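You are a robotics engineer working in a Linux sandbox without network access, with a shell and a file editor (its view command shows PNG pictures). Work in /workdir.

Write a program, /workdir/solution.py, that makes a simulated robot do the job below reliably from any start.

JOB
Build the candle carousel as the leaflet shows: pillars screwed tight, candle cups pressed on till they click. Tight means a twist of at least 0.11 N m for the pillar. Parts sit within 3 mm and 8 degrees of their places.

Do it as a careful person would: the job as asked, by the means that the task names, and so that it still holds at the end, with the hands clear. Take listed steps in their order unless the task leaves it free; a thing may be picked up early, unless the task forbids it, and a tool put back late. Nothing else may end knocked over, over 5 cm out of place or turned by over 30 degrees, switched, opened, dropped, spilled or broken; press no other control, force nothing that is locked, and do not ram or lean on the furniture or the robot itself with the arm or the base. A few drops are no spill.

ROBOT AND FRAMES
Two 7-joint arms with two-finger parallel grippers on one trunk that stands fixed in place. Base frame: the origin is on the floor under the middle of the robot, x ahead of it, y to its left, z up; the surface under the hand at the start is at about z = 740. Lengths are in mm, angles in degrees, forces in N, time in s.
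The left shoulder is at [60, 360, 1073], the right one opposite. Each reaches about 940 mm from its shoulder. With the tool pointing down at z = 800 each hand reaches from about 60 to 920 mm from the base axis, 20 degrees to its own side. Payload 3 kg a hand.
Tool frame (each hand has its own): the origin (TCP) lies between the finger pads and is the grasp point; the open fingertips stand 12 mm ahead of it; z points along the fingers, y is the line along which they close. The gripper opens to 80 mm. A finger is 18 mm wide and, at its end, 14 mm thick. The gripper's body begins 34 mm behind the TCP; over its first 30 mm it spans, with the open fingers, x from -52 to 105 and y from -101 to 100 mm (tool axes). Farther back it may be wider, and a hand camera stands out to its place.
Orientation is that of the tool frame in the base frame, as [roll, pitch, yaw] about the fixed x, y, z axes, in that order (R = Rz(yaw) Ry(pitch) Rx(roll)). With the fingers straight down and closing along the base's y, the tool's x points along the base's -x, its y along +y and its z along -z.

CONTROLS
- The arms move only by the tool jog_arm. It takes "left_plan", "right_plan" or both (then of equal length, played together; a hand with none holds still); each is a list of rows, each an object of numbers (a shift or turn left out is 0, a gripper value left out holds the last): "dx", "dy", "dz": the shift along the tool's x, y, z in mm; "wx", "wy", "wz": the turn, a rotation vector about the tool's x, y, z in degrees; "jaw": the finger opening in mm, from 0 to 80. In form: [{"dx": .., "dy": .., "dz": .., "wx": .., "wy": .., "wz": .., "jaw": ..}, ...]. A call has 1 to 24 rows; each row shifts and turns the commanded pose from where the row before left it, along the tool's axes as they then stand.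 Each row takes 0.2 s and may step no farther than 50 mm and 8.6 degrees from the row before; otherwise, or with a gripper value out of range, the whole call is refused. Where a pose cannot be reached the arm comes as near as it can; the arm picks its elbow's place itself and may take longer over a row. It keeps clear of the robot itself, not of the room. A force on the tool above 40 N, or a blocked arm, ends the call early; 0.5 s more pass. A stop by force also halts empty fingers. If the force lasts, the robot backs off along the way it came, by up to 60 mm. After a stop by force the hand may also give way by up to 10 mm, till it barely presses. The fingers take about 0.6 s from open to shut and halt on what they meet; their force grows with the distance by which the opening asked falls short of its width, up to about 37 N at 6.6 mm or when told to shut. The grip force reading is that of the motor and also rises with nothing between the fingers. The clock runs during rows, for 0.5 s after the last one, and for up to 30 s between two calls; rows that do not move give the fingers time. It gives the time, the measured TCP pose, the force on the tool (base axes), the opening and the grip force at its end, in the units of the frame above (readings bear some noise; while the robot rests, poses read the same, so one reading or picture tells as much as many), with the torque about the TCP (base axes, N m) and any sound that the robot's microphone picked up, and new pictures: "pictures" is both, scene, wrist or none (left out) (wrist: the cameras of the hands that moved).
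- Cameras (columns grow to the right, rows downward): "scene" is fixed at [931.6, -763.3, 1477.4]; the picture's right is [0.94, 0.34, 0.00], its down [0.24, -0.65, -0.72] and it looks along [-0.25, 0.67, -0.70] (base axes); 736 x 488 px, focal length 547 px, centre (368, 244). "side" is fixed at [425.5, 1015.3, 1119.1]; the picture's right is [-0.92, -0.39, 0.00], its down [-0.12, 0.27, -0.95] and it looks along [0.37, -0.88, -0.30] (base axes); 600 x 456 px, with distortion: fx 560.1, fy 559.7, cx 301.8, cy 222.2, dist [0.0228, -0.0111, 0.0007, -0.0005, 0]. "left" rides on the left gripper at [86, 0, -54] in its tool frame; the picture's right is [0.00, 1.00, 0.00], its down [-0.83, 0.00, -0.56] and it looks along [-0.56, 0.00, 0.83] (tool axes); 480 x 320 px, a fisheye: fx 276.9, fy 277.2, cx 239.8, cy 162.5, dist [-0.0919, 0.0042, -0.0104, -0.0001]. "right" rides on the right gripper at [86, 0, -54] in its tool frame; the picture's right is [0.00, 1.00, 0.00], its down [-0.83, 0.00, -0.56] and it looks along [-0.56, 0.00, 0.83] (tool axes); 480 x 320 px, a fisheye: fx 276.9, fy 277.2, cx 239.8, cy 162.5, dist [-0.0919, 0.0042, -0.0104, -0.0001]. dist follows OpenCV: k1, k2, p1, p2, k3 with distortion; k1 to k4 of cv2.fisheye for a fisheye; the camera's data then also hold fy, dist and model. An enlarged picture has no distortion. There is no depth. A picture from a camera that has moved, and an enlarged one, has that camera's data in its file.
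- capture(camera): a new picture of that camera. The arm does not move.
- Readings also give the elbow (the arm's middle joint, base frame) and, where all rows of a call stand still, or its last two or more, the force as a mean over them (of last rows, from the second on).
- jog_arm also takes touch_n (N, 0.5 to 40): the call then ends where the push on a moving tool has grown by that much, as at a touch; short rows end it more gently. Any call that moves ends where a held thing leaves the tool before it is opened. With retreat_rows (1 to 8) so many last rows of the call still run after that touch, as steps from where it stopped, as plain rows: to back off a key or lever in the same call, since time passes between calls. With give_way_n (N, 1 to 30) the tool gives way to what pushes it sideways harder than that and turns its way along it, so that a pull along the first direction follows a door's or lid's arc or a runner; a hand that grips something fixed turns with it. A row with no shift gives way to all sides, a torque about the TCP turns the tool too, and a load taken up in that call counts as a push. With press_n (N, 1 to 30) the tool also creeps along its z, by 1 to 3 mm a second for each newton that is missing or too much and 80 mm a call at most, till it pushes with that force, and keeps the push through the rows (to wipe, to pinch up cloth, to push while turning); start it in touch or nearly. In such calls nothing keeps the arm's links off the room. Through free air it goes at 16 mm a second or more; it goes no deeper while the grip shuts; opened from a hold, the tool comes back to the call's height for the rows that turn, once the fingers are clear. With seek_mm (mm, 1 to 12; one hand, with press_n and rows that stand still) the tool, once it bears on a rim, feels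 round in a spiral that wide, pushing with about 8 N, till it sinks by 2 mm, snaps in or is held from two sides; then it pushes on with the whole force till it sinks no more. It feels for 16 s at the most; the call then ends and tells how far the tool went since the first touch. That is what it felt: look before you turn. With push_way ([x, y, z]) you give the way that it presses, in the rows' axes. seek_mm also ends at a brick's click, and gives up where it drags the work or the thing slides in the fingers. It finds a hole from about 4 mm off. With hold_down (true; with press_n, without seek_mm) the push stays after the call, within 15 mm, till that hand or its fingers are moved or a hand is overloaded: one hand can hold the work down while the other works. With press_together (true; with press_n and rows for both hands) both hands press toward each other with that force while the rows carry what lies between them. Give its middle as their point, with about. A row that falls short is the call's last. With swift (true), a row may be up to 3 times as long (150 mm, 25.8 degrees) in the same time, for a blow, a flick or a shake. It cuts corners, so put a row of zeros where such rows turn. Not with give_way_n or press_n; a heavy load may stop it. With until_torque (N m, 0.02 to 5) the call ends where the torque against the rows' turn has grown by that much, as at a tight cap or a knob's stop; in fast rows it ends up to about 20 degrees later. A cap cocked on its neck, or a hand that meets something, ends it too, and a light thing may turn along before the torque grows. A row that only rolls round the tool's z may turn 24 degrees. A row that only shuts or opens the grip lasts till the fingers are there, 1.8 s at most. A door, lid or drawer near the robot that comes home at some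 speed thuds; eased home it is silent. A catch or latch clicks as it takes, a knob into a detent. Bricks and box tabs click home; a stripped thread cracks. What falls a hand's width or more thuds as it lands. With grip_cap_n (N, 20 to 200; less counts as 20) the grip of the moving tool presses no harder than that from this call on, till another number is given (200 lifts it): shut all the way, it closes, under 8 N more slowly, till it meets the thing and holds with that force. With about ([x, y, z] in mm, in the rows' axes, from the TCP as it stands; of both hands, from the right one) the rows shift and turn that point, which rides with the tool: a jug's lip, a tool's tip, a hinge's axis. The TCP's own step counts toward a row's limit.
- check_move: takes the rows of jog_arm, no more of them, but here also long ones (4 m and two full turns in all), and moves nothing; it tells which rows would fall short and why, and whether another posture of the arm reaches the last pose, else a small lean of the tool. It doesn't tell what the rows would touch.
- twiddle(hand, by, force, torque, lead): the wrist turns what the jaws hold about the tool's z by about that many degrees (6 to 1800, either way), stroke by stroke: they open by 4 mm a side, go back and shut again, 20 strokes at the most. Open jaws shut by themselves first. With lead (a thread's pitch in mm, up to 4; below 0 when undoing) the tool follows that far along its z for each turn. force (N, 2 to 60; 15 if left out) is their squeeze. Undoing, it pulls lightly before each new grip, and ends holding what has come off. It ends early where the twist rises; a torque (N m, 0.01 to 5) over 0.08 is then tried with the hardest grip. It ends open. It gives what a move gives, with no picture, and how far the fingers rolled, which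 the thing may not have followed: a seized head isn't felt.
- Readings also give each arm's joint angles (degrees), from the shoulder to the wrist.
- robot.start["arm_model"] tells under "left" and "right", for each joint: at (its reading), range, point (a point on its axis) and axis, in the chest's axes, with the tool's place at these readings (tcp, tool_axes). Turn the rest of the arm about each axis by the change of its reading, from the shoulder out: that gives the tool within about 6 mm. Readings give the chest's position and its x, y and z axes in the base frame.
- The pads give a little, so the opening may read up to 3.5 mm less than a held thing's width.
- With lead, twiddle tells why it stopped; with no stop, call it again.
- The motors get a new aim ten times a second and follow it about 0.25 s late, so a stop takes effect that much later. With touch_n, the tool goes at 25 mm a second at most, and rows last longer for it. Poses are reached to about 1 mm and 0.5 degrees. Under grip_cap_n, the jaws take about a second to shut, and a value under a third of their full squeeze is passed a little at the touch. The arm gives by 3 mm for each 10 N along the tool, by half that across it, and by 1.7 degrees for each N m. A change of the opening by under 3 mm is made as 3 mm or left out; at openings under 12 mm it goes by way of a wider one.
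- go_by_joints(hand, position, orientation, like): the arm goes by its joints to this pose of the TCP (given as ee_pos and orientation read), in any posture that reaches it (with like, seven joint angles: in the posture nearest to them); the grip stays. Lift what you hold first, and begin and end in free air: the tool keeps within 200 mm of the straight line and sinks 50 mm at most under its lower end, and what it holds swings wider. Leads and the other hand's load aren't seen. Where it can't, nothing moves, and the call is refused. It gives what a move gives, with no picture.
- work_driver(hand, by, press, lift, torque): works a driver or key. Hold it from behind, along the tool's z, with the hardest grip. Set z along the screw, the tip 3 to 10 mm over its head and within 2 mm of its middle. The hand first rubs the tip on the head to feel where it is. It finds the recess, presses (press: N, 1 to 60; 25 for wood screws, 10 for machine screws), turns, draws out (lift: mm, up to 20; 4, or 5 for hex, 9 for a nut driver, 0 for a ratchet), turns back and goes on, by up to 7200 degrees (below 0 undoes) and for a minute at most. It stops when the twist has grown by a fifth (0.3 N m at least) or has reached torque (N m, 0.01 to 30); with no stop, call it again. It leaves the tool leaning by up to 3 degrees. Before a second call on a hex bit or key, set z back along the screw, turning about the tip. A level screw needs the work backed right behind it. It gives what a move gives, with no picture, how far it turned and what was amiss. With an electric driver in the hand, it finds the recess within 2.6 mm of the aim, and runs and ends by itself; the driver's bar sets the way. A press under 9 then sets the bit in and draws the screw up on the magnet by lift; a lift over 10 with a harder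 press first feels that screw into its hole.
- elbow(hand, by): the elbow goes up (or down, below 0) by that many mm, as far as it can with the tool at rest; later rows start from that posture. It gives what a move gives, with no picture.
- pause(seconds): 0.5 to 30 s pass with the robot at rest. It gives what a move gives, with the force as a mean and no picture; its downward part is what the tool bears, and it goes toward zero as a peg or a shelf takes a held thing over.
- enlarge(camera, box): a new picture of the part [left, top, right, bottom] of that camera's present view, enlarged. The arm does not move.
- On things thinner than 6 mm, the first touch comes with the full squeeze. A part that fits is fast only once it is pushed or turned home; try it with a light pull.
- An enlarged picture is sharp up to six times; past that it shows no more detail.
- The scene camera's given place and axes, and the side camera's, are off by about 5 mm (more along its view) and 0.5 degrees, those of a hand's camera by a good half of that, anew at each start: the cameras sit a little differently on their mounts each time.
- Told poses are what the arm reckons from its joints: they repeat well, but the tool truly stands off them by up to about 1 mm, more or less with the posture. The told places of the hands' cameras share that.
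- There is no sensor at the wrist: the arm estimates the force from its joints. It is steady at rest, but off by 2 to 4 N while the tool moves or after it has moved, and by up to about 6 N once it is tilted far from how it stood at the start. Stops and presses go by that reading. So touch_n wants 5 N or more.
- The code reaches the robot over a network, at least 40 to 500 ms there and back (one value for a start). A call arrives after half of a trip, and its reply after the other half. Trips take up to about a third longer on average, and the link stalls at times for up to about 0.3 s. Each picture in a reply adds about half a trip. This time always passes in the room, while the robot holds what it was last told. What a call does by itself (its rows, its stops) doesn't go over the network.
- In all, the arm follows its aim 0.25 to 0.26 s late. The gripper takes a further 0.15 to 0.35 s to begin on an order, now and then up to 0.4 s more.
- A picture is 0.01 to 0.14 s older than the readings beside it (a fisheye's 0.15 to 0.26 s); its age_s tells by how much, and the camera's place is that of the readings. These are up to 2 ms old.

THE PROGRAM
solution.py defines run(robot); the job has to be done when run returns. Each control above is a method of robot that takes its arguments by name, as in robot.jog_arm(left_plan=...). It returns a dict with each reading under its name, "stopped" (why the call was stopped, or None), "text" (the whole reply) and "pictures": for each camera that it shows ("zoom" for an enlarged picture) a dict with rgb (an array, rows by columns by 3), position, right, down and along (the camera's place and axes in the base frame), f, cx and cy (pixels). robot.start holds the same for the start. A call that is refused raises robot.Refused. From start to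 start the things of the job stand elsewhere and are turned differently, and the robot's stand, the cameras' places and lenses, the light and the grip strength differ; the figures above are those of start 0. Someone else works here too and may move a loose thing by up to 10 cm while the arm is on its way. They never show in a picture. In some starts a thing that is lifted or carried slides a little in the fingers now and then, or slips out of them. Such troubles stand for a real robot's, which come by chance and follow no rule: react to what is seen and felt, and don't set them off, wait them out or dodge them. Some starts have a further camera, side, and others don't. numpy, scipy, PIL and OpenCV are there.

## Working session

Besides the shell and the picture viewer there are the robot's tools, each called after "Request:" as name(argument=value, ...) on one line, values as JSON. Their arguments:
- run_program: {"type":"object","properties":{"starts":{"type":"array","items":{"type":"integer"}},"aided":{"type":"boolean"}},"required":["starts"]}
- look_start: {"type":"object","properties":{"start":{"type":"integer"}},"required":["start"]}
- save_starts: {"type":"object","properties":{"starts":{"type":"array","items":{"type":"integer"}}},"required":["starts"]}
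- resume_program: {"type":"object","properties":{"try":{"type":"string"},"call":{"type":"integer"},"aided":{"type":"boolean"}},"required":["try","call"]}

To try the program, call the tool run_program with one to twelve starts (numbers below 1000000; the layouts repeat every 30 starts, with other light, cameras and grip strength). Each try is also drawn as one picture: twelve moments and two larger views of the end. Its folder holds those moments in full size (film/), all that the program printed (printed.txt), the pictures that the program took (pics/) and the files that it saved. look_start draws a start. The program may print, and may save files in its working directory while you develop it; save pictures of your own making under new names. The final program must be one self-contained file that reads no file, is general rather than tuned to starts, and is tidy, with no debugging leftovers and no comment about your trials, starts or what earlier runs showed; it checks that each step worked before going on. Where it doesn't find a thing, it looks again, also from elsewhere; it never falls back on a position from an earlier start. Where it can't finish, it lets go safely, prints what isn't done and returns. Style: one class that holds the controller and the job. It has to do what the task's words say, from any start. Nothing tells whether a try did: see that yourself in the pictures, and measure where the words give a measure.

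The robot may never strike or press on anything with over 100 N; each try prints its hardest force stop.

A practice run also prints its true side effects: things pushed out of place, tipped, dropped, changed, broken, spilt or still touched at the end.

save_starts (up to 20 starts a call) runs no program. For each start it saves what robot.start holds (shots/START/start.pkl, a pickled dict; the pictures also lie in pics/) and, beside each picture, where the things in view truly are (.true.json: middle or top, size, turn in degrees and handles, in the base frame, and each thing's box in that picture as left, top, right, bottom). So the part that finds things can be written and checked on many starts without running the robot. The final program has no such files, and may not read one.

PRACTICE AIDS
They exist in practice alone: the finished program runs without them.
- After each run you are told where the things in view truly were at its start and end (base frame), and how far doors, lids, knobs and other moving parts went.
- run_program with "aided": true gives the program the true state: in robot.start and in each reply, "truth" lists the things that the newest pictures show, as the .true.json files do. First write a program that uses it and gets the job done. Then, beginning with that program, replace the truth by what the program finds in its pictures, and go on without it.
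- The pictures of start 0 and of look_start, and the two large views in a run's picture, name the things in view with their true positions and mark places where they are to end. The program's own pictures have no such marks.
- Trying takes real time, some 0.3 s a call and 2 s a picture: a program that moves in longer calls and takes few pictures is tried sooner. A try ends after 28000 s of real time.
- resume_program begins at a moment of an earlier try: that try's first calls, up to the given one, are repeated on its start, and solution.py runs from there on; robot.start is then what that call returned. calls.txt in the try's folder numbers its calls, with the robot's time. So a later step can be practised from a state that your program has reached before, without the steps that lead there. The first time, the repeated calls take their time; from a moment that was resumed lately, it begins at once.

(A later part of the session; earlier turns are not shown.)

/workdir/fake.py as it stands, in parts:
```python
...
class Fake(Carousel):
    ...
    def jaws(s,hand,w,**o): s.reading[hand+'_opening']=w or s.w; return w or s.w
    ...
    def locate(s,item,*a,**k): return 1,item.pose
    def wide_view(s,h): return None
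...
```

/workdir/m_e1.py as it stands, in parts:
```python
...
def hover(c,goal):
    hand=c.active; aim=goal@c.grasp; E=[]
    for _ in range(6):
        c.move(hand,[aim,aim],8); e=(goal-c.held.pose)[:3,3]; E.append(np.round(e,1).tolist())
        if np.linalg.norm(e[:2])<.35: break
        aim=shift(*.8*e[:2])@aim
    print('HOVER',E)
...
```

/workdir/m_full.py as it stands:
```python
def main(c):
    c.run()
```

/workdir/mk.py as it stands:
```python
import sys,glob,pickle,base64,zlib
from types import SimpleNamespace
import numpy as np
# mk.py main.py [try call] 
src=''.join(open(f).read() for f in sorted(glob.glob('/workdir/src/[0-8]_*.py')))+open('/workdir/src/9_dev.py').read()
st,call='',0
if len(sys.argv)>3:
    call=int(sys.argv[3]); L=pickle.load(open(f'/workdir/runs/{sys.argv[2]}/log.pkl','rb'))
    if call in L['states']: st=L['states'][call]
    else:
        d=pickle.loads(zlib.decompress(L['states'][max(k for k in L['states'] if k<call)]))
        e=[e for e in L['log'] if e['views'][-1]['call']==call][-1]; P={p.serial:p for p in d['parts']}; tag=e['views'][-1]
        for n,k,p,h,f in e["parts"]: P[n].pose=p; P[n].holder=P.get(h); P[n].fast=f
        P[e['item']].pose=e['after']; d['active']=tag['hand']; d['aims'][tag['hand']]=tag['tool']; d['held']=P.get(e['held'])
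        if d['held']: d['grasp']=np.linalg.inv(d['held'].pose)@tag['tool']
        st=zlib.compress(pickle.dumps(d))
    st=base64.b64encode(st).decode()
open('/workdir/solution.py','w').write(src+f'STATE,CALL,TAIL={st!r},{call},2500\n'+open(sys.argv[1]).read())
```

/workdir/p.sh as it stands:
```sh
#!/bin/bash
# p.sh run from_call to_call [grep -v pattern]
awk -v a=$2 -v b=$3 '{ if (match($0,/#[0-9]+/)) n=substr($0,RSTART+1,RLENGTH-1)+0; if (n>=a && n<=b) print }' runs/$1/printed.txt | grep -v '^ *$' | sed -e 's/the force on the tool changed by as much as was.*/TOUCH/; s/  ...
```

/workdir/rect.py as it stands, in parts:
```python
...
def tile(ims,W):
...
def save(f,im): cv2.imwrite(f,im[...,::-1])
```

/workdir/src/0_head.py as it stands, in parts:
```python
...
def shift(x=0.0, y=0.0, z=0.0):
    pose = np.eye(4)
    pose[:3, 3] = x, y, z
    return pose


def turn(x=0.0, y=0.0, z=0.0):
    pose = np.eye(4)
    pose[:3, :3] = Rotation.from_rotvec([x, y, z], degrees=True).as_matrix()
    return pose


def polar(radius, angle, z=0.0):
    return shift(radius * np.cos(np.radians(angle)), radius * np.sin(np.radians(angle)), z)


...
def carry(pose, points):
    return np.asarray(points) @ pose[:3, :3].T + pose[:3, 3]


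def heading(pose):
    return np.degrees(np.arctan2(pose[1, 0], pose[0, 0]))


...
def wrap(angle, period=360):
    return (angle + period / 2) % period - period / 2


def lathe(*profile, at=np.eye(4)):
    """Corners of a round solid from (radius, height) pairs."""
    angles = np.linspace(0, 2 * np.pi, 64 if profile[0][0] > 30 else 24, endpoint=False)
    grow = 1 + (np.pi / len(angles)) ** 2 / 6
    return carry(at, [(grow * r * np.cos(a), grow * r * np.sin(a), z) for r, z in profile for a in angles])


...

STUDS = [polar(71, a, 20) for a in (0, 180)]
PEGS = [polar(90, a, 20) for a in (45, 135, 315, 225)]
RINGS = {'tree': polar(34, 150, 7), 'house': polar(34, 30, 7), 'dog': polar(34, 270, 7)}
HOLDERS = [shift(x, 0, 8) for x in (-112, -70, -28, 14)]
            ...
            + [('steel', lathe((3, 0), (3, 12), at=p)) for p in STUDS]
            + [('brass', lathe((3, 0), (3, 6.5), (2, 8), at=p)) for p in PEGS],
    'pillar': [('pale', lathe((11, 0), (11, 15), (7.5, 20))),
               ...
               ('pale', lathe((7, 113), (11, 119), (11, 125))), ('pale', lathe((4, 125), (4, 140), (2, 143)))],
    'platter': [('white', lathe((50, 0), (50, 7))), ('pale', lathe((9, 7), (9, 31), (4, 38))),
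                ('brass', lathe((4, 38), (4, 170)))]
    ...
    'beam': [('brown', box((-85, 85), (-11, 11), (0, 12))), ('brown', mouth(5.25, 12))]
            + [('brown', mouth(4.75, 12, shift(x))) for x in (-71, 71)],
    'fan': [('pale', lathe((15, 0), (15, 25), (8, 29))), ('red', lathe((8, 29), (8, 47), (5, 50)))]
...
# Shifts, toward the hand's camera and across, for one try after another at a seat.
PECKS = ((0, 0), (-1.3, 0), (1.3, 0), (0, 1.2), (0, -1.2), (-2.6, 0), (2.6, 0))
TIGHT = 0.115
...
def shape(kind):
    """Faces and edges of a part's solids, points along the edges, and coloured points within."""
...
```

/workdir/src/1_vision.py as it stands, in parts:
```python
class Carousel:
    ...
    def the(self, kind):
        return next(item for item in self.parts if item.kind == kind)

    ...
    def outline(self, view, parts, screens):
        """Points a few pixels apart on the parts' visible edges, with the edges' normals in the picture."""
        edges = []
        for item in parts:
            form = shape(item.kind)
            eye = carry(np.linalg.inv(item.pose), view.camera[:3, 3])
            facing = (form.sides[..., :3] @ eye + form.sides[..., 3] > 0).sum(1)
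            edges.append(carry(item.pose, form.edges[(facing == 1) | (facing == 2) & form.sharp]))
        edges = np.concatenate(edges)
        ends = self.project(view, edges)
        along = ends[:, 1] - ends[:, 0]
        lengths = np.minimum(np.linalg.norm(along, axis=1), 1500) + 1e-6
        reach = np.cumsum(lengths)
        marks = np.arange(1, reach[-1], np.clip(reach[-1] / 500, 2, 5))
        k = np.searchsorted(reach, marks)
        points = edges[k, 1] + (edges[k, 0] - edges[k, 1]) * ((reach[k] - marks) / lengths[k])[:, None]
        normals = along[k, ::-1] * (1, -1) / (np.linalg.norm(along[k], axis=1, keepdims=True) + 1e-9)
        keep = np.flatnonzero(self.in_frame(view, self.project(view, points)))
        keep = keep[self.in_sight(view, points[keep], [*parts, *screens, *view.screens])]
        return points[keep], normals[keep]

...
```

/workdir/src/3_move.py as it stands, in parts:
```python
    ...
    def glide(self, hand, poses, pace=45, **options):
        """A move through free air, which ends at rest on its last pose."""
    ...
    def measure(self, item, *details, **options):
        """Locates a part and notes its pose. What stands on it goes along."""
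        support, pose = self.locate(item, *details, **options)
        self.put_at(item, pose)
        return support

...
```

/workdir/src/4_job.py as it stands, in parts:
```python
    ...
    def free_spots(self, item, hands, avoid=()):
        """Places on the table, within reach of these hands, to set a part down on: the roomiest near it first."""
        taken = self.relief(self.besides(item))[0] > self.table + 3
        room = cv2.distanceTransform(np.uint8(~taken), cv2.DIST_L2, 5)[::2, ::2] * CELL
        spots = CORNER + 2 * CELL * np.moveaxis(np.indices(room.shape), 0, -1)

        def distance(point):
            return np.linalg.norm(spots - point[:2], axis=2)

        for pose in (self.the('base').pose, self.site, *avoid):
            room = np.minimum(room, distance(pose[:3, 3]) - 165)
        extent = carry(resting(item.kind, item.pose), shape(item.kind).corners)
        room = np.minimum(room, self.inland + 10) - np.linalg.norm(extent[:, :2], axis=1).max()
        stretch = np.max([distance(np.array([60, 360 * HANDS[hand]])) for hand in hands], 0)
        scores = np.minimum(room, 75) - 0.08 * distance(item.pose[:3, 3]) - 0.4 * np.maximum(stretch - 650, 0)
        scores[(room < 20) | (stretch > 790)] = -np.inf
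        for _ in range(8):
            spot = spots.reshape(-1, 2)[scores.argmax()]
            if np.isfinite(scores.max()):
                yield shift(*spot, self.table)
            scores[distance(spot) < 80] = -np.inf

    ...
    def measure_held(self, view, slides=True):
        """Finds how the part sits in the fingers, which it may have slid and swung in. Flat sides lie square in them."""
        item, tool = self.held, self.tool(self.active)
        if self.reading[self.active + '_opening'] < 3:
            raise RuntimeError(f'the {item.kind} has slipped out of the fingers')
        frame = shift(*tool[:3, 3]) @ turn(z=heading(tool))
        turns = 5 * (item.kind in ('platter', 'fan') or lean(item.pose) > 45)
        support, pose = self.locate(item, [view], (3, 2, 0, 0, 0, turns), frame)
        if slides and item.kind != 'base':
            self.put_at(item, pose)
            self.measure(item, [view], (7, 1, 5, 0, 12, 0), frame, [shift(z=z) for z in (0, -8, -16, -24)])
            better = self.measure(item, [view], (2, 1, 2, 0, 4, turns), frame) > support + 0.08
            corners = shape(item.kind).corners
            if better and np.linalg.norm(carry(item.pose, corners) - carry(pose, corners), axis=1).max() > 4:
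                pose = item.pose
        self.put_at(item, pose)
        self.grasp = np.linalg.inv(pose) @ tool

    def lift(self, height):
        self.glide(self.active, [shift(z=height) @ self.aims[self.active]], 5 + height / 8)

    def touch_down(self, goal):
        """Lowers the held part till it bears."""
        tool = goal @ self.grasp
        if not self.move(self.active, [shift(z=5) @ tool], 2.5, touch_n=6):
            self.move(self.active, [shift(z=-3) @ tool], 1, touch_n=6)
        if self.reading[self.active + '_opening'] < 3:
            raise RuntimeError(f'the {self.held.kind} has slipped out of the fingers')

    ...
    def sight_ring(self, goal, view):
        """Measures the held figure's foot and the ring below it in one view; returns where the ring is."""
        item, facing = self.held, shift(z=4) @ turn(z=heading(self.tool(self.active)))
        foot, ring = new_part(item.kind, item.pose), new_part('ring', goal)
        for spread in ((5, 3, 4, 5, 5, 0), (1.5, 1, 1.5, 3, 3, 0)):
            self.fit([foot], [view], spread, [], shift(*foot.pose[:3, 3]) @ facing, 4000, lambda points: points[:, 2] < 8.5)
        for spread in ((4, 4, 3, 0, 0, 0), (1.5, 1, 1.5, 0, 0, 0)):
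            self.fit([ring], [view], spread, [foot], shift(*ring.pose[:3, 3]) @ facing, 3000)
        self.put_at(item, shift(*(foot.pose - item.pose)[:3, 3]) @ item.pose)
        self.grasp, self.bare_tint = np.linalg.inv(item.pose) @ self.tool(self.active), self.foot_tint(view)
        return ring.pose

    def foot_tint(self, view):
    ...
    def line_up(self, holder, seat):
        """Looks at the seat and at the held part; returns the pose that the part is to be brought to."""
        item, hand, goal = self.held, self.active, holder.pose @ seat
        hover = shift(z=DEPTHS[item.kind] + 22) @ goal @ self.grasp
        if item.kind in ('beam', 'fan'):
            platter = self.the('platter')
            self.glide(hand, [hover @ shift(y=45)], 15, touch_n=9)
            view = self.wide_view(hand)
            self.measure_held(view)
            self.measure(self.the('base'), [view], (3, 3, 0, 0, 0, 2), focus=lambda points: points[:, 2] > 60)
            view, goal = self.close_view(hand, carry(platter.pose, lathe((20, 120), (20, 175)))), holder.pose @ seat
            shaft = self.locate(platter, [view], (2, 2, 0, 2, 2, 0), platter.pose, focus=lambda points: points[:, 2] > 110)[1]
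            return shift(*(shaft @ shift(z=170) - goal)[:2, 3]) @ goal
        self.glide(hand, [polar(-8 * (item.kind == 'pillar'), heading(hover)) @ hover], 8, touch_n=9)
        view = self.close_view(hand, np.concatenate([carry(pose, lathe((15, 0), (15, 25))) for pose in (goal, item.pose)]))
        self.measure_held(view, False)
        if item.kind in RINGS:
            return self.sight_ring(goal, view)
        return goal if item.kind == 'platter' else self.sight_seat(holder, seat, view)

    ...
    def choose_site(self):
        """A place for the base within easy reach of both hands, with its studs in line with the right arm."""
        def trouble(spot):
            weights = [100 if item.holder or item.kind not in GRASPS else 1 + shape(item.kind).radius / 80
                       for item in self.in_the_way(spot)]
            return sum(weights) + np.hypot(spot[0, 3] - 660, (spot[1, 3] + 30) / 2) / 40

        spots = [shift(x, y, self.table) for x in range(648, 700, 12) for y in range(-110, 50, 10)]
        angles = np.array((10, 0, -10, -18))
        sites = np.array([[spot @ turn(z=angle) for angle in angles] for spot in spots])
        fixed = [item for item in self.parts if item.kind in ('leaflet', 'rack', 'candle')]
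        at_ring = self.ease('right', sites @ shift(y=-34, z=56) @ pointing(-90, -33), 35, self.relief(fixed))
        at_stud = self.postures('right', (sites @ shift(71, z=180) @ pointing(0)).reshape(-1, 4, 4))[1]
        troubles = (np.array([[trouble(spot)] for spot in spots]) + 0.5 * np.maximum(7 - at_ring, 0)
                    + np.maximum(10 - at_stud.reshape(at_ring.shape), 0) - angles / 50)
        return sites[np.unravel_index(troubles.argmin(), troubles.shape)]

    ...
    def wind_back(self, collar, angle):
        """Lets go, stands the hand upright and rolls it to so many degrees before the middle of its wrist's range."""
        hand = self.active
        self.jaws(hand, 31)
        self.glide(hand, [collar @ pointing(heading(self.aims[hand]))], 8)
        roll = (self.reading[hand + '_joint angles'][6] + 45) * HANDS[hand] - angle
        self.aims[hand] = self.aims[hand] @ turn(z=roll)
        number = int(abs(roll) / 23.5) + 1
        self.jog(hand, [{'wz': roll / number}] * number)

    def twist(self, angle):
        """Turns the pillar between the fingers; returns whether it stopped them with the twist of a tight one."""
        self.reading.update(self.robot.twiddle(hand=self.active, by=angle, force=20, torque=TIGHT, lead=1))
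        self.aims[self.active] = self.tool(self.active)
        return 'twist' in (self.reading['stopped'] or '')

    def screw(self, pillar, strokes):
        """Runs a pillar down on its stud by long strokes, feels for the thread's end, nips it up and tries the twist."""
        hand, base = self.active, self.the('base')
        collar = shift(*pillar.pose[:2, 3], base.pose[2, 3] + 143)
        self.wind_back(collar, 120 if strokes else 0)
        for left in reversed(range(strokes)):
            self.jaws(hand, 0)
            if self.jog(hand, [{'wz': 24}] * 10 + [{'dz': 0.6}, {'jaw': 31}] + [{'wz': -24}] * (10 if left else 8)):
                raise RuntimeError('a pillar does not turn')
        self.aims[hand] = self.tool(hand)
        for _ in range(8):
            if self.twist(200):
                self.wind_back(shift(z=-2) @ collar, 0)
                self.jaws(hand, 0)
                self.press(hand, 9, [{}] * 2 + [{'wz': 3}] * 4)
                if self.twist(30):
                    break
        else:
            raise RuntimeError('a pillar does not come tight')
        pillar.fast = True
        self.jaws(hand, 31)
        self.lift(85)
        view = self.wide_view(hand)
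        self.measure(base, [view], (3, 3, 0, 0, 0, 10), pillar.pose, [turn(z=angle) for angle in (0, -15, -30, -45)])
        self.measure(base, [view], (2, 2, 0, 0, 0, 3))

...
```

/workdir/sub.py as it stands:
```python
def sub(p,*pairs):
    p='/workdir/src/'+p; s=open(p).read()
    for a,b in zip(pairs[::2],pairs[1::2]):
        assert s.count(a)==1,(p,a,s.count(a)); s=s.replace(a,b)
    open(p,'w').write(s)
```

View /workdir/pics/m1.png

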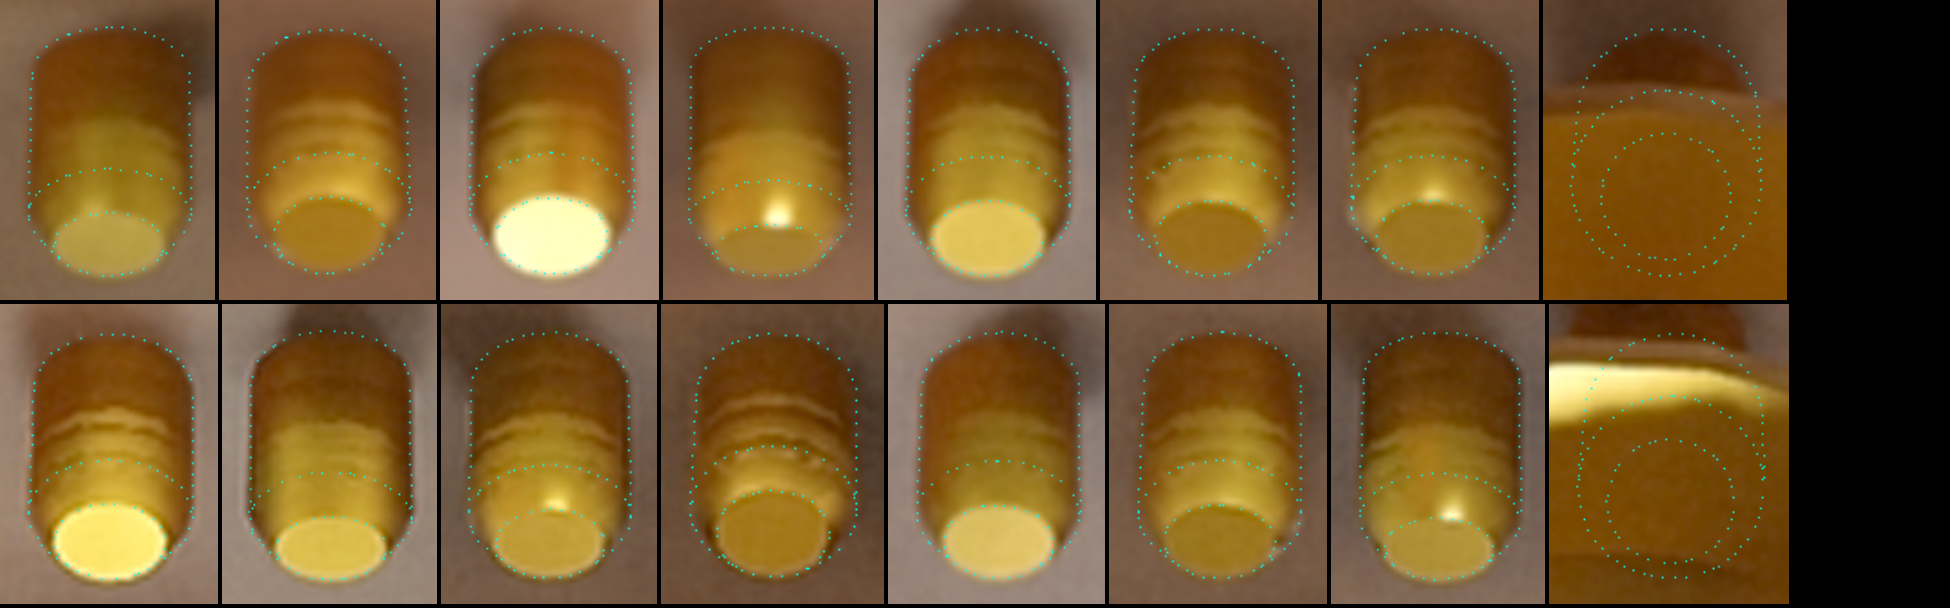

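```bash
cd /workdir && python3 - <<'E'
import re,glob,numpy as np
A=[];K=[]
for f in glob.glob('runs/02[12]_*/printed.txt'):
    t=open(f).read()
    for m in re.finditer(r'touch (\S+) off \[(.*?)\] \[(.*?)\] az (\S+)\n[^\n]*\n#\d+ t\d+ +PROUD (\w+)',t):
        A.append([float(m[1]),*map(float,m[2].split()),*map(float,m[3].split())]); K.append(m[5])
A=np.array(A);K=np.array(K)
for k in set(K):
    B=A[K==k]
    if k in('cup','candle'): B=B[B[:,0]>5]
    a,b=B[:,1:3],B[:,3:5]
    print(k,len(B),'first mean',a.mean(0).round(2),'sd',a.std(0).round(2),'end mean',b.mean(0).round(2),'sd',b.std(0).round(2),'diff sd',(b-a).std(0).round(2),'slope',[(np.polyfit(a[:,i],b[:,i],1)[0]).round(2) for i in(0,1)])
E
grep -h "fit cup Z\|fit cup  Z F\|fit cup .*F" runs/022_start*/printed.txt | cut -c1-110 | head -20; W=150 ./p.sh 022_start158 456 487 "glide calls\|fit base W" | grep -v "fit candle held"
```

```text
tree 33 first mean [ 0.1  -0.18] sd [0.58 0.62] end mean [0.09 0.1 ] sd [0.63 0.71] diff sd [0.47 0.59] slope [np.float64(0.76), np.float64(0.7)]
beam 5 first mean [-0.02  0.14] sd [0.57 0.43] end mean [0.04 0.14] sd [0.62 0.3 ] diff sd [0.39 0.25] slope [np.float64(0.86), np.float64(0.57)]
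dog 18 first mean [-0.02  0.04] sd [0.46 0.53] end mean [0.46 0.13] sd [0.51 0.61] diff sd [0.31 0.47] slope [np.float64(0.87), np.float64(0.77)]
fan 5 first mean [-0.08  0.28] sd [0.52 0.48] end mean [0.26 0.08] sd [0.23 0.52] diff sd [0.39 0.28] slope [np.float64(0.31), np.float64(0.91)]
cup 20 first mean [-0.04 -0.05] sd [0.6  0.45] end mean [ 0.16 -0.03] sd [0.64 0.42] diff sd [0.34 0.28] slope [np.float64(0.91), np.float64(0.74)]
candle 2 first mean [0.4  0.55] sd [0.6  0.15] end mean [0.1 0.1] sd [1.1 0.2] diff sd [0.5  0.05] slope [np.float64(1.83), np.float64(1.33)]
platter 16 first mean [0.14 0.17] sd [0.59 0.6 ] end mean [0.24 0.22] sd [0.3  0.55] diff sd [0.48 0.21] slope [np.float64(0.31), np.float64(0.86)]
house 10 first mean [-0.29  0.  ] sd [0.47 0.27] end mean [ 0.1 -0.3] sd [0.47 0.54] diff sd [0.24 0.64] slope [np.float64(0.89), np.float64(-0.27)]
pillar 46 first mean [-0.15 -0.07] sd [0.64 0.6 ] end mean [0.01 0.05] sd [0.53 0.61] diff sd [0.41 0.26] slope [np.float64(0.64), np.float64(0.93)]
#459 t1001   fit cup  Z F q0.52 (577.9 63.1 760.0 | -121.5 l0.0) d [ 1.9 -0.3  0. ] err -0.1 -0.9 -0.0
#479 t1038   fit cup  Z F q0.44 (698.6 92.3 760.0 | -62.0 l0.0) d [-1.5 -0.9 -0. ] err -0.4 -0.7 -0.0
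#500 t1078   fit cup  Z F q0.52 (605.0 -56.0 760.0 | 88.3 l0.0) d [ 0.6  2.2 -0. ] 
#520 t1114   fit cup  Z F q0.52 (724.9 -27.9 760.0 | 43.3 l0.0) d [-2.2  1.2 -0. ] err -3.1 0.1 -0.0
#514 t1278   fit cup  Z F q0.49 (722.2 -17.1 760.0 | 162.5 l0.0) d [-1.6 -2.1 -0. ] err 2.2 -0.1 -0.0
#536 t1333   fit cup  Z F q0.43 (598.4 -10.8 760.0 | -107.4 l0.0) d [ 1.6 -1.8  0. ] 
#557 t1381   fit cup  Z F q0.40 (593.1 -135.3 760.0 | 72.2 l0.0) d [ 1.7  1.4 -0. ] err 1.1 -0.3 -0.0
#578 t1425   fit cup  Z F q0.39 (717.2 -140.8 760.0 | -2.3 l0.0) d [-2.2  2.1  0. ] err 1.2 -0.8 0.0
#473 t1110   fit cup  Z F q0.50 (737.5 -102.1 760.0 | 67.2 l0.0) d [-2.4 -1.5  0. ] err -2.5 0.9 0.0
#495 t1163   fit cup  Z F q0.56 (640.7 -25.2 760.0 | 142.0 l0.0) d [ 0.5 -2.6  0. ] err -1.3 0.8 0.0
#503 t1176   fit cup  Z F q0.53 (641.2 -24.7 760.0 | 142.0 l0.0) d [ 0.6 -2.5  0. ] err -1.8 0.3 0.0
#524 t1223   fit cup  Z F q0.52 (662.5 -197.3 760.0 | 5.6 l0.0) d [0.8 2.7 0. ] err -0.5 1.7 0.0
#544 t1263   fit cup  Z F q0.53 (566.7 -120.7 760.0 | -9.1 l0.0) d [ 2.9 -0.5  0. ] 
#406 t1064   fit cup  Z F q0.50 (620.9 -83.6 760.0 | 48.9 l0.0) d [1.6 1.8 0. ] 
#427 t1112   fit cup  Z F q0.51 (611.2 39.9 760.0 | -11.1 l0.0) d [ 1.9 -1.8  0. ] err -0.8 0.9 0.0
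#448 t1161   fit cup  Z F q0.42 (744.4 -74.4 760.0 | 48.4 l0.0) d [-1.2  2.2  0. ] err 0.4 1.6 0.0
#471 t1220   fit cup  Z F q0.45 (735.6 47.1 760.0 | -86.7 l0.0) d [-2.6 -1.6  0. ] err -0.4 1.1 0.0
#479 t1235   fit cup  Z F q0.47 (735.8 47.1 760.0 | -86.7 l0.0) d [-2.4 -1.8  0. ] err -0.2 1.1 0.0
#456 t1176 ===== candle cpu 190
#456 t1176 PICK candle left score 17.4 az 135 tilt -20 (603.4 -296.3 740.0 | -104.8 l0.0)
#462 t1199 fit candle W q0.63 (600.5 -299.5 740.0 | -104.8 l0.0) d [-2.9 -3.2 0. ] err 0.5 -0.5 3.0
#466 t1208 HELD candle (601.5 -299.1 770.0 | -104.8 l0.0) d [1.1 0.7 0. ] err 0.5 -0.1 3.0
#466 t1208 opening 12.2 40.2 joints [40.8, 71.2, 20.2, 49.1, -28.3, 43.3, 17.2]
#469 t1215 HELD candle (738.4 49.0 825.0 | -131.8 l0.2) d [ 0.1 -0.6 0. ] err 0.3 -1.1 2.0
#471 t1220 HELD candle (738.0 49.2 811.8 | -131.8 l0.2) d [-0.6 0.1 -0. ] err -0.1 -0.9 2.8
#471 t1220 fit cup Z F q0.45 (735.6 47.1 760.0 | -86.7 l0.0) d [-2.6 -1.6 0. ] err -0.4 1.1 0.0
 #473 left {'touch_n': 6} [736.9, 47.6, 843.6] F [1.1, -0.9, 2.3] Mz 0.09 w 12.2 row 6: TOUCH
#473 t1225 touch 14.3 off [1. 0.4] [ 1.2 -0.1] az 108
 #474 left {'press_n': 6} [736.4, 46.7, 841.8] F [2.0, -3.3, 5.2] Mz -0.02 w 12.2
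#474 t1227 PROUD candle 6 [12.5 0.8 -1.1]
#477 t1230 HELD candle (736.9 47.4 810.7 | -131.7 l0.3) d [0.2 0.4 0. ] err 0.7 -0.5 2.7
#479 t1235 HELD candle (738.6 49.5 810.5 | -131.7 l0.2) d [ 0. -0.4 0. ] err 0.6 -0.7 2.5
#479 t1235 fit cup Z F q0.47 (735.8 47.1 760.0 | -86.7 l0.0) d [-2.4 -1.8 0. ] err -0.2 1.1 0.0
 #482 left {'touch_n': 6} [736.8, 46.8, 829.1] F [0.7, 0.0, 2.6] Mz 0.08 w 12.2 row 9: TOUCH
#482 t1243 touch -0.2 off [0.3 1.4] [0.4 0.4] az 108
 #483 left {'press_n': 6} [736.8, 46.8, 829.0] F [-0.4, 0.1, 6.1] Mz 0.09 w 12.2
#483 t1244 PROUD candle 6 [-0.3 0.4 0.4]
#487 t1250 ===== beam cpu 200
#487 t1250 PICK beam left score 18.7 az 74 tilt 0 (623.5 480.8 740.0 | 74.2 l0.0)
```

```bash
cd /workdir && python3 - <<'E'
from lg import *
ims=[]
for name,n in (('152',287),('154',265),('154',277),('154',288),('156',273),('158',262)):
    for f in (f'ov_{n-2:04d}_dog.jpg',f'ov_{n:04d}_ring.jpg'):
        p=f'runs/022_start{name}/{f}'
        if os.path.exists(p): ims.append(cv2.resize(cv2.imread(p)[...,::-1],(480,480)))
print(len(ims)); save('pics/m1.png',tile(ims[:8],1950))
E
W=150 ./p.sh 022_start154 250 292 "glide calls\|fit base W\|touch_n\|press_n"
```

```text
12
#251 t669 fit platter W q0.42 (653.4 -74.4 764.0 | 176.7 l0.0) d [0.1 1. 0. ] err 2.4 1.6 -0.0 yaw 0.7
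#251 t669 PICK dog left score 10.5 az -166 tilt -36 (589.3 -281.8 740.0 | -76.4 l0.0)
#255 t682 fit dog W q0.41 (589.8 -282.4 740.0 | -76.5 l0.0) d [ 0.5 -0.6 0. ] err 3.3 0.6 0.5 yaw -1.5
#259 t691 fit dog held Z q0.22 (589.8 -282.2 770.6 | -76.5 l0.0) d [-0.2 0.3 0. ] err 3.2 0.8 0.1 yaw -0.5
#259 t691 fit dog held Z q0.38 (591.4 -281.9 771.1 | -76.5 l1.2) d [1.6 0.3 0.5] err 4.4 1.1 0.6 yaw -0.5
#259 t691 fit dog held Z q0.38 (591.5 -281.9 771.1 | -76.5 l1.4) d [0.1 0. 0. ] err 4.4 1.1 0.6 yaw -0.5
#259 t691 HELD dog (589.8 -282.2 770.6 | -76.5 l0.0) d [-0.2 0.3 0. ] err 3.2 0.8 0.1 yaw -0.5
#259 t691 opening 19.1 22.7 joints [68.7, 77.8, -29.0, 45.2, -9.1, 50.4, 83.1]
#262 t703 fit platter W q0.34 (653.1 -73.7 764.0 | 176.5 l0.0) d [-0.5 2.7 0. ] err 2.1 2.3 -0.0 yaw 0.5
#263 t703 fit dog held Z q0.26 (656.2 -38.6 811.8 | 176.8 l0.1) d [0.3 1.2 0. ] err 2.2 1.6 0.3 yaw -0.2
#263 t703 fit dog held Z q0.45 (656.0 -37.9 811.8 | 176.8 l3.8) d [-0.2 0.7 0. ] err 2.0 0.6 0.3 yaw -0.2
#263 t703 fit dog held Z q0.44 (656.0 -38.8 812.0 | 176.8 l2.5) d [-0. -0.8 0.1] err 2.0 0.3 0.4 yaw -0.2
#263 t703 HELD dog (656.2 -38.6 811.8 | 176.8 l0.1) d [0.3 1.2 0. ] err 2.2 1.6 0.3 yaw -0.2
#265 t708 fit dog held Z q0.15 (655.0 -46.2 798.5 | 176.3 l0.1) d [-1.1 -4.6 0. ] err 1.0 -3.0 -0.0 yaw 0.3
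#265 t708 HELD dog (655.0 -46.2 798.5 | 176.3 l0.1) d [-1.1 -4.6 0. ] err 1.0 -3.0 -0.0 yaw 0.3
#265 t708 tint -1.00
#265 t708 RING moved [ 0.5 0.9 -1.1] foot moved [ 5.2 -0.5 0.2]
#269 t716 touch 4.2 off [-0.5 -0.6] [ 0.4 -0.1] az 86
#270 t718 PROUD dog 6 [3. 0.8 0.4]
#271 t718 tint -0.92
#274 t722 fit platter W q0.33 (653.2 -74.6 764.0 | 176.8 l0.0) d [-0.4 2.2 0. ] err 2.2 2.4 -0.0 yaw -0.2
#275 t722 fit dog held Z q0.40 (655.7 -43.0 798.6 | 176.7 l0.2) d [ 0.1 -2.1 0. ] err 1.6 0.1 0.1 yaw -0.3
#275 t722 fit dog held Z q0.43 (655.7 -43.0 798.7 | 176.7 l0.6) d [-0. -0. 0.] err 1.6 -0.1 0.1 yaw -0.3
#275 t722 fit dog held Z q0.44 (655.7 -42.8 798.6 | 176.7 l1.0) d [-0. 0.2 -0. ] err 1.6 -0.1 0.1 yaw -0.3
#275 t722 HELD dog (655.7 -43.0 798.6 | 176.7 l0.2) d [ 0.1 -2.1 0. ] err 1.6 0.1 0.1 yaw -0.3
#277 t728 fit dog held Z q0.45 (655.8 -42.3 799.5 | 177.2 l0.3) d [0.1 0.8 0. ] err 1.7 0.7 0.0 yaw 0.2
#277 t728 HELD dog (655.8 -42.3 799.5 | 177.2 l0.3) d [0.1 0.8 0. ] err 1.7 0.7 0.0 yaw 0.2
#277 t728 tint -1.01
#277 t728 RING moved [-0.4 0.6 -1.3] foot moved [ 0.7 0.2 -0.1]
#280 t735 touch 4.4 off [-0.1 0.5] [0.1 1.4] az 87
#281 t736 PROUD dog 6 [3. 1.1 1.2]
#282 t736 tint -0.92
#285 t740 fit platter W q0.35 (653.8 -76.6 764.0 | 178.0 l0.0) d [-0.2 2.1 0. ] err 1.8 2.4 -0.0 yaw 0.0
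#286 t740 fit dog held Z q0.29 (655.1 -44.2 798.2 | 177.2 l0.2) d [-0. -0.4 0. ] err 2.0 0.9 -0.4 yaw 0.2
#286 t740 fit dog held Z q0.44 (654.9 -46.0 798.6 | 177.2 l0.8) d [-0.2 -1.7 0.4] err 1.9 -0.5 0.1 yaw 0.2
#286 t740 fit dog held Z q0.44 (654.9 -45.8 798.5 | 177.2 l0.3) d [-0. 0.2 -0. ] err 1.9 -0.6 0.0 yaw 0.2
#286 t740 HELD dog (655.1 -44.2 798.2 | 177.2 l0.2) d [-0. -0.4 0. ] err 2.0 0.9 -0.4 yaw 0.2
#288 t746 fit dog held Z q0.29 (654.9 -45.6 799.0 | 177.7 l0.3) d [-0.2 -1.5 0. ] err 1.8 -0.6 -0.6 yaw 0.7
#288 t746 HELD dog (654.9 -45.6 799.0 | 177.7 l0.3) d [-0.2 -1.5 0. ] err 1.8 -0.6 -0.6 yaw 0.7
#288 t746 tint -1.00
#288 t746 RING moved [-0.2 0.5 -1.5] foot moved [1.8 0.3 0.1]
#291 t754 touch -0.3 off [ 0.2 -0.2] [ 0.6 -0.1] az 88
#292 t755 PROUD dog 6 [-0.4 0.8 -0.2]
```

View /workdir/pics/m1.png

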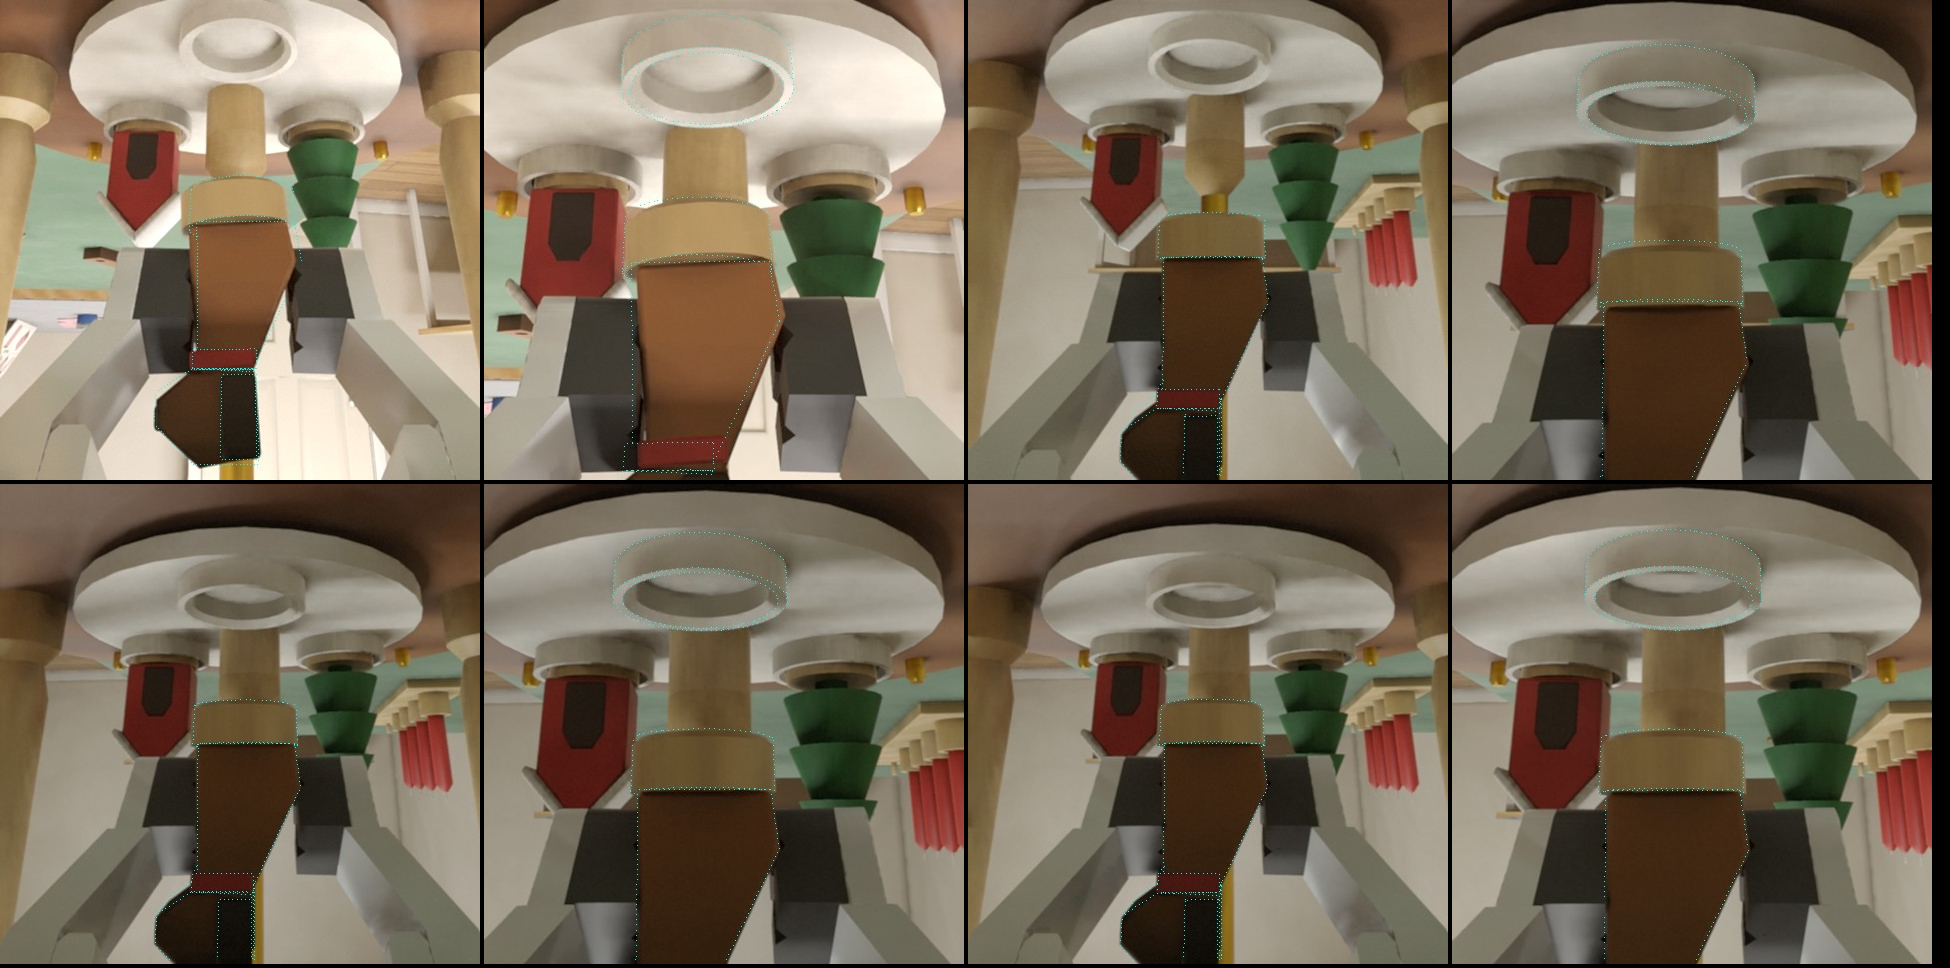

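```bash
cd /workdir && python3 - <<'E'
from sub import sub
sub('0_head.py',
"STUDS = [polar(71, a, 20)","STUDS = [polar(70, a, 20)",
"PEGS = [polar(90, a, 20)","PEGS = [polar(88, a, 20)",
"{'tree': polar(34, 150, 7), 'house': polar(34, 30, 7), 'dog': polar(34, 270, 7)}","{'tree': polar(34, 150, 6), 'house': polar(34, 30, 6), 'dog': polar(34, 270, 6)}",
"lathe((3, 0), (3, 6.5), (2, 8), at=p)","lathe((3, 0), (3, 6.2), (2, 7.4), at=p)",
"[('white', lathe((50, 0), (50, 7))), ('pale', lathe((9, 7), (9, 31), (4, 38))),","[('white', lathe((50, 0), (50, 6))), ('pale', lathe((9, 6), (9, 31), (4, 38))),",
"for x in (-71, 71)]","for x in (-70, 70)]",
"PECKS = ((0, 0), (-1.3, 0), (1.3, 0), (0, 1.2), (0, -1.2), (-2.6, 0), (2.6, 0))","PECKS = ((0, 0), (-1.3, 0), (1.3, 0), (-2.6, 0), (0, 1.2), (0, -1.2), (2.6, 0))")
sub('4_job.py',
"shift(71, z=180)","shift(70, z=180)",
'''        support, pose = self.locate(item, [view], (3, 2, 0, 0, 0, turns), frame)
''','''        form = shape(item.kind)
        support, pose = self.locate(item, [view], (3, 2, 2 * (form.radius < 35), 0, 0, turns), frame)
''',
'''            better = self.measure(item, [view], (2, 1, 2, 0, 4, turns), frame) > support + 0.08
            corners = shape(item.kind).corners
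            if better and np.linalg.norm(carry(item.pose, corners) - carry(pose, corners), axis=1).max() > 4:
                pose = item.pose
''','''            gain = self.measure(item, [view], (2, 1, 2, 0, 4, turns), frame) - support
            change = np.linalg.norm(carry(item.pose, form.corners) - carry(pose, form.corners), axis=1).max()
            if gain > 0.06 and change > min(4, form.radius / 12):
                pose = item.pose
''',
'''        """Lowers the held part till it bears."""
        tool = goal @ self.grasp
''','''        """Lowers the held part till it bears, allowing for how far the hand has settled beside its aim."""
        tool = shift(*(self.aims[self.active] - self.tool(self.active))[:2, 3]) @ goal @ self.grasp
''',
"        return ring.pose\n","        return polar(0.3, heading(facing)) @ ring.pose\n",
'''        self.glide(hand, [polar(-8 * (item.kind == 'pillar'), heading(hover)) @ hover], 8, touch_n=9)
''','''        hides_seat = item.kind == 'pillar' or item.kind == 'cup' and hover[2, 0] > 0.1
        self.glide(hand, [polar(-8 * hides_seat, heading(hover)) @ hover], 8, touch_n=9)
''',
'''    def twist(self, angle):
        """Turns the pillar between the fingers; returns whether it stopped them with the twist of a tight one."""
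        self.reading.update(self.robot.twiddle(hand=self.active, by=angle, force=20, torque=TIGHT, lead=1))
        self.aims[self.active] = self.tool(self.active)
        return 'twist' in (self.reading['stopped'] or '')
''','''    def base_swing(self, pillar):
        """Rises from a pillar and measures by how many degrees the base has swung round it."""
        base, before = self.the('base'), heading(self.the('base').pose)
        self.jaws(self.active, 31)
        self.lift(85)
        view = self.wide_view(self.active)
        self.measure(base, [view], (3, 3, 0, 0, 0, 10), pillar.pose, [turn(z=angle) for angle in range(0, -61, -15)])
        self.measure(base, [view], (2, 2, 0, 0, 0, 3))
        return wrap(before - heading(base.pose))

    def resists(self, pillar, angle):
        """Turns a pillar between the fingers; returns whether it stopped them as a tight one does, or took the base along."""
        hand = self.active
        self.reading.update(self.robot.twiddle(hand=hand, by=angle, force=20, torque=TIGHT, lead=1))
        self.aims[hand] = tool = self.tool(hand)
        if 'twist' in (self.reading['stopped'] or ''):
            return True
        swing = self.base_swing(pillar)
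        self.glide(hand, [tool], 10, touch_n=9)
        return swing > 6
''',
'''        for _ in range(8):
            if self.twist(200):
''','''        for angle in [130] * (strokes > 0) + [45] * 26:
            if self.resists(pillar, angle):
''',
'''                if self.twist(30):
''','''                if self.resists(pillar, 8):
''',
'''        self.jaws(hand, 31)
        self.lift(85)
        view = self.wide_view(hand)
        self.measure(base, [view], (3, 3, 0, 0, 0, 10), pillar.pose, [turn(z=angle) for angle in (0, -15, -30, -45)])
        self.measure(base, [view], (2, 2, 0, 0, 0, 3))

    def tighten''','''        self.base_swing(pillar)

    def tighten''')
E
python3 mk.py m_full.py && python3 -c "import solution" && timeout 500 python3 fake.py 4
```

```text
4 site [660. -80.] 10 hou:r0/19* dog:r0/19* 43
```

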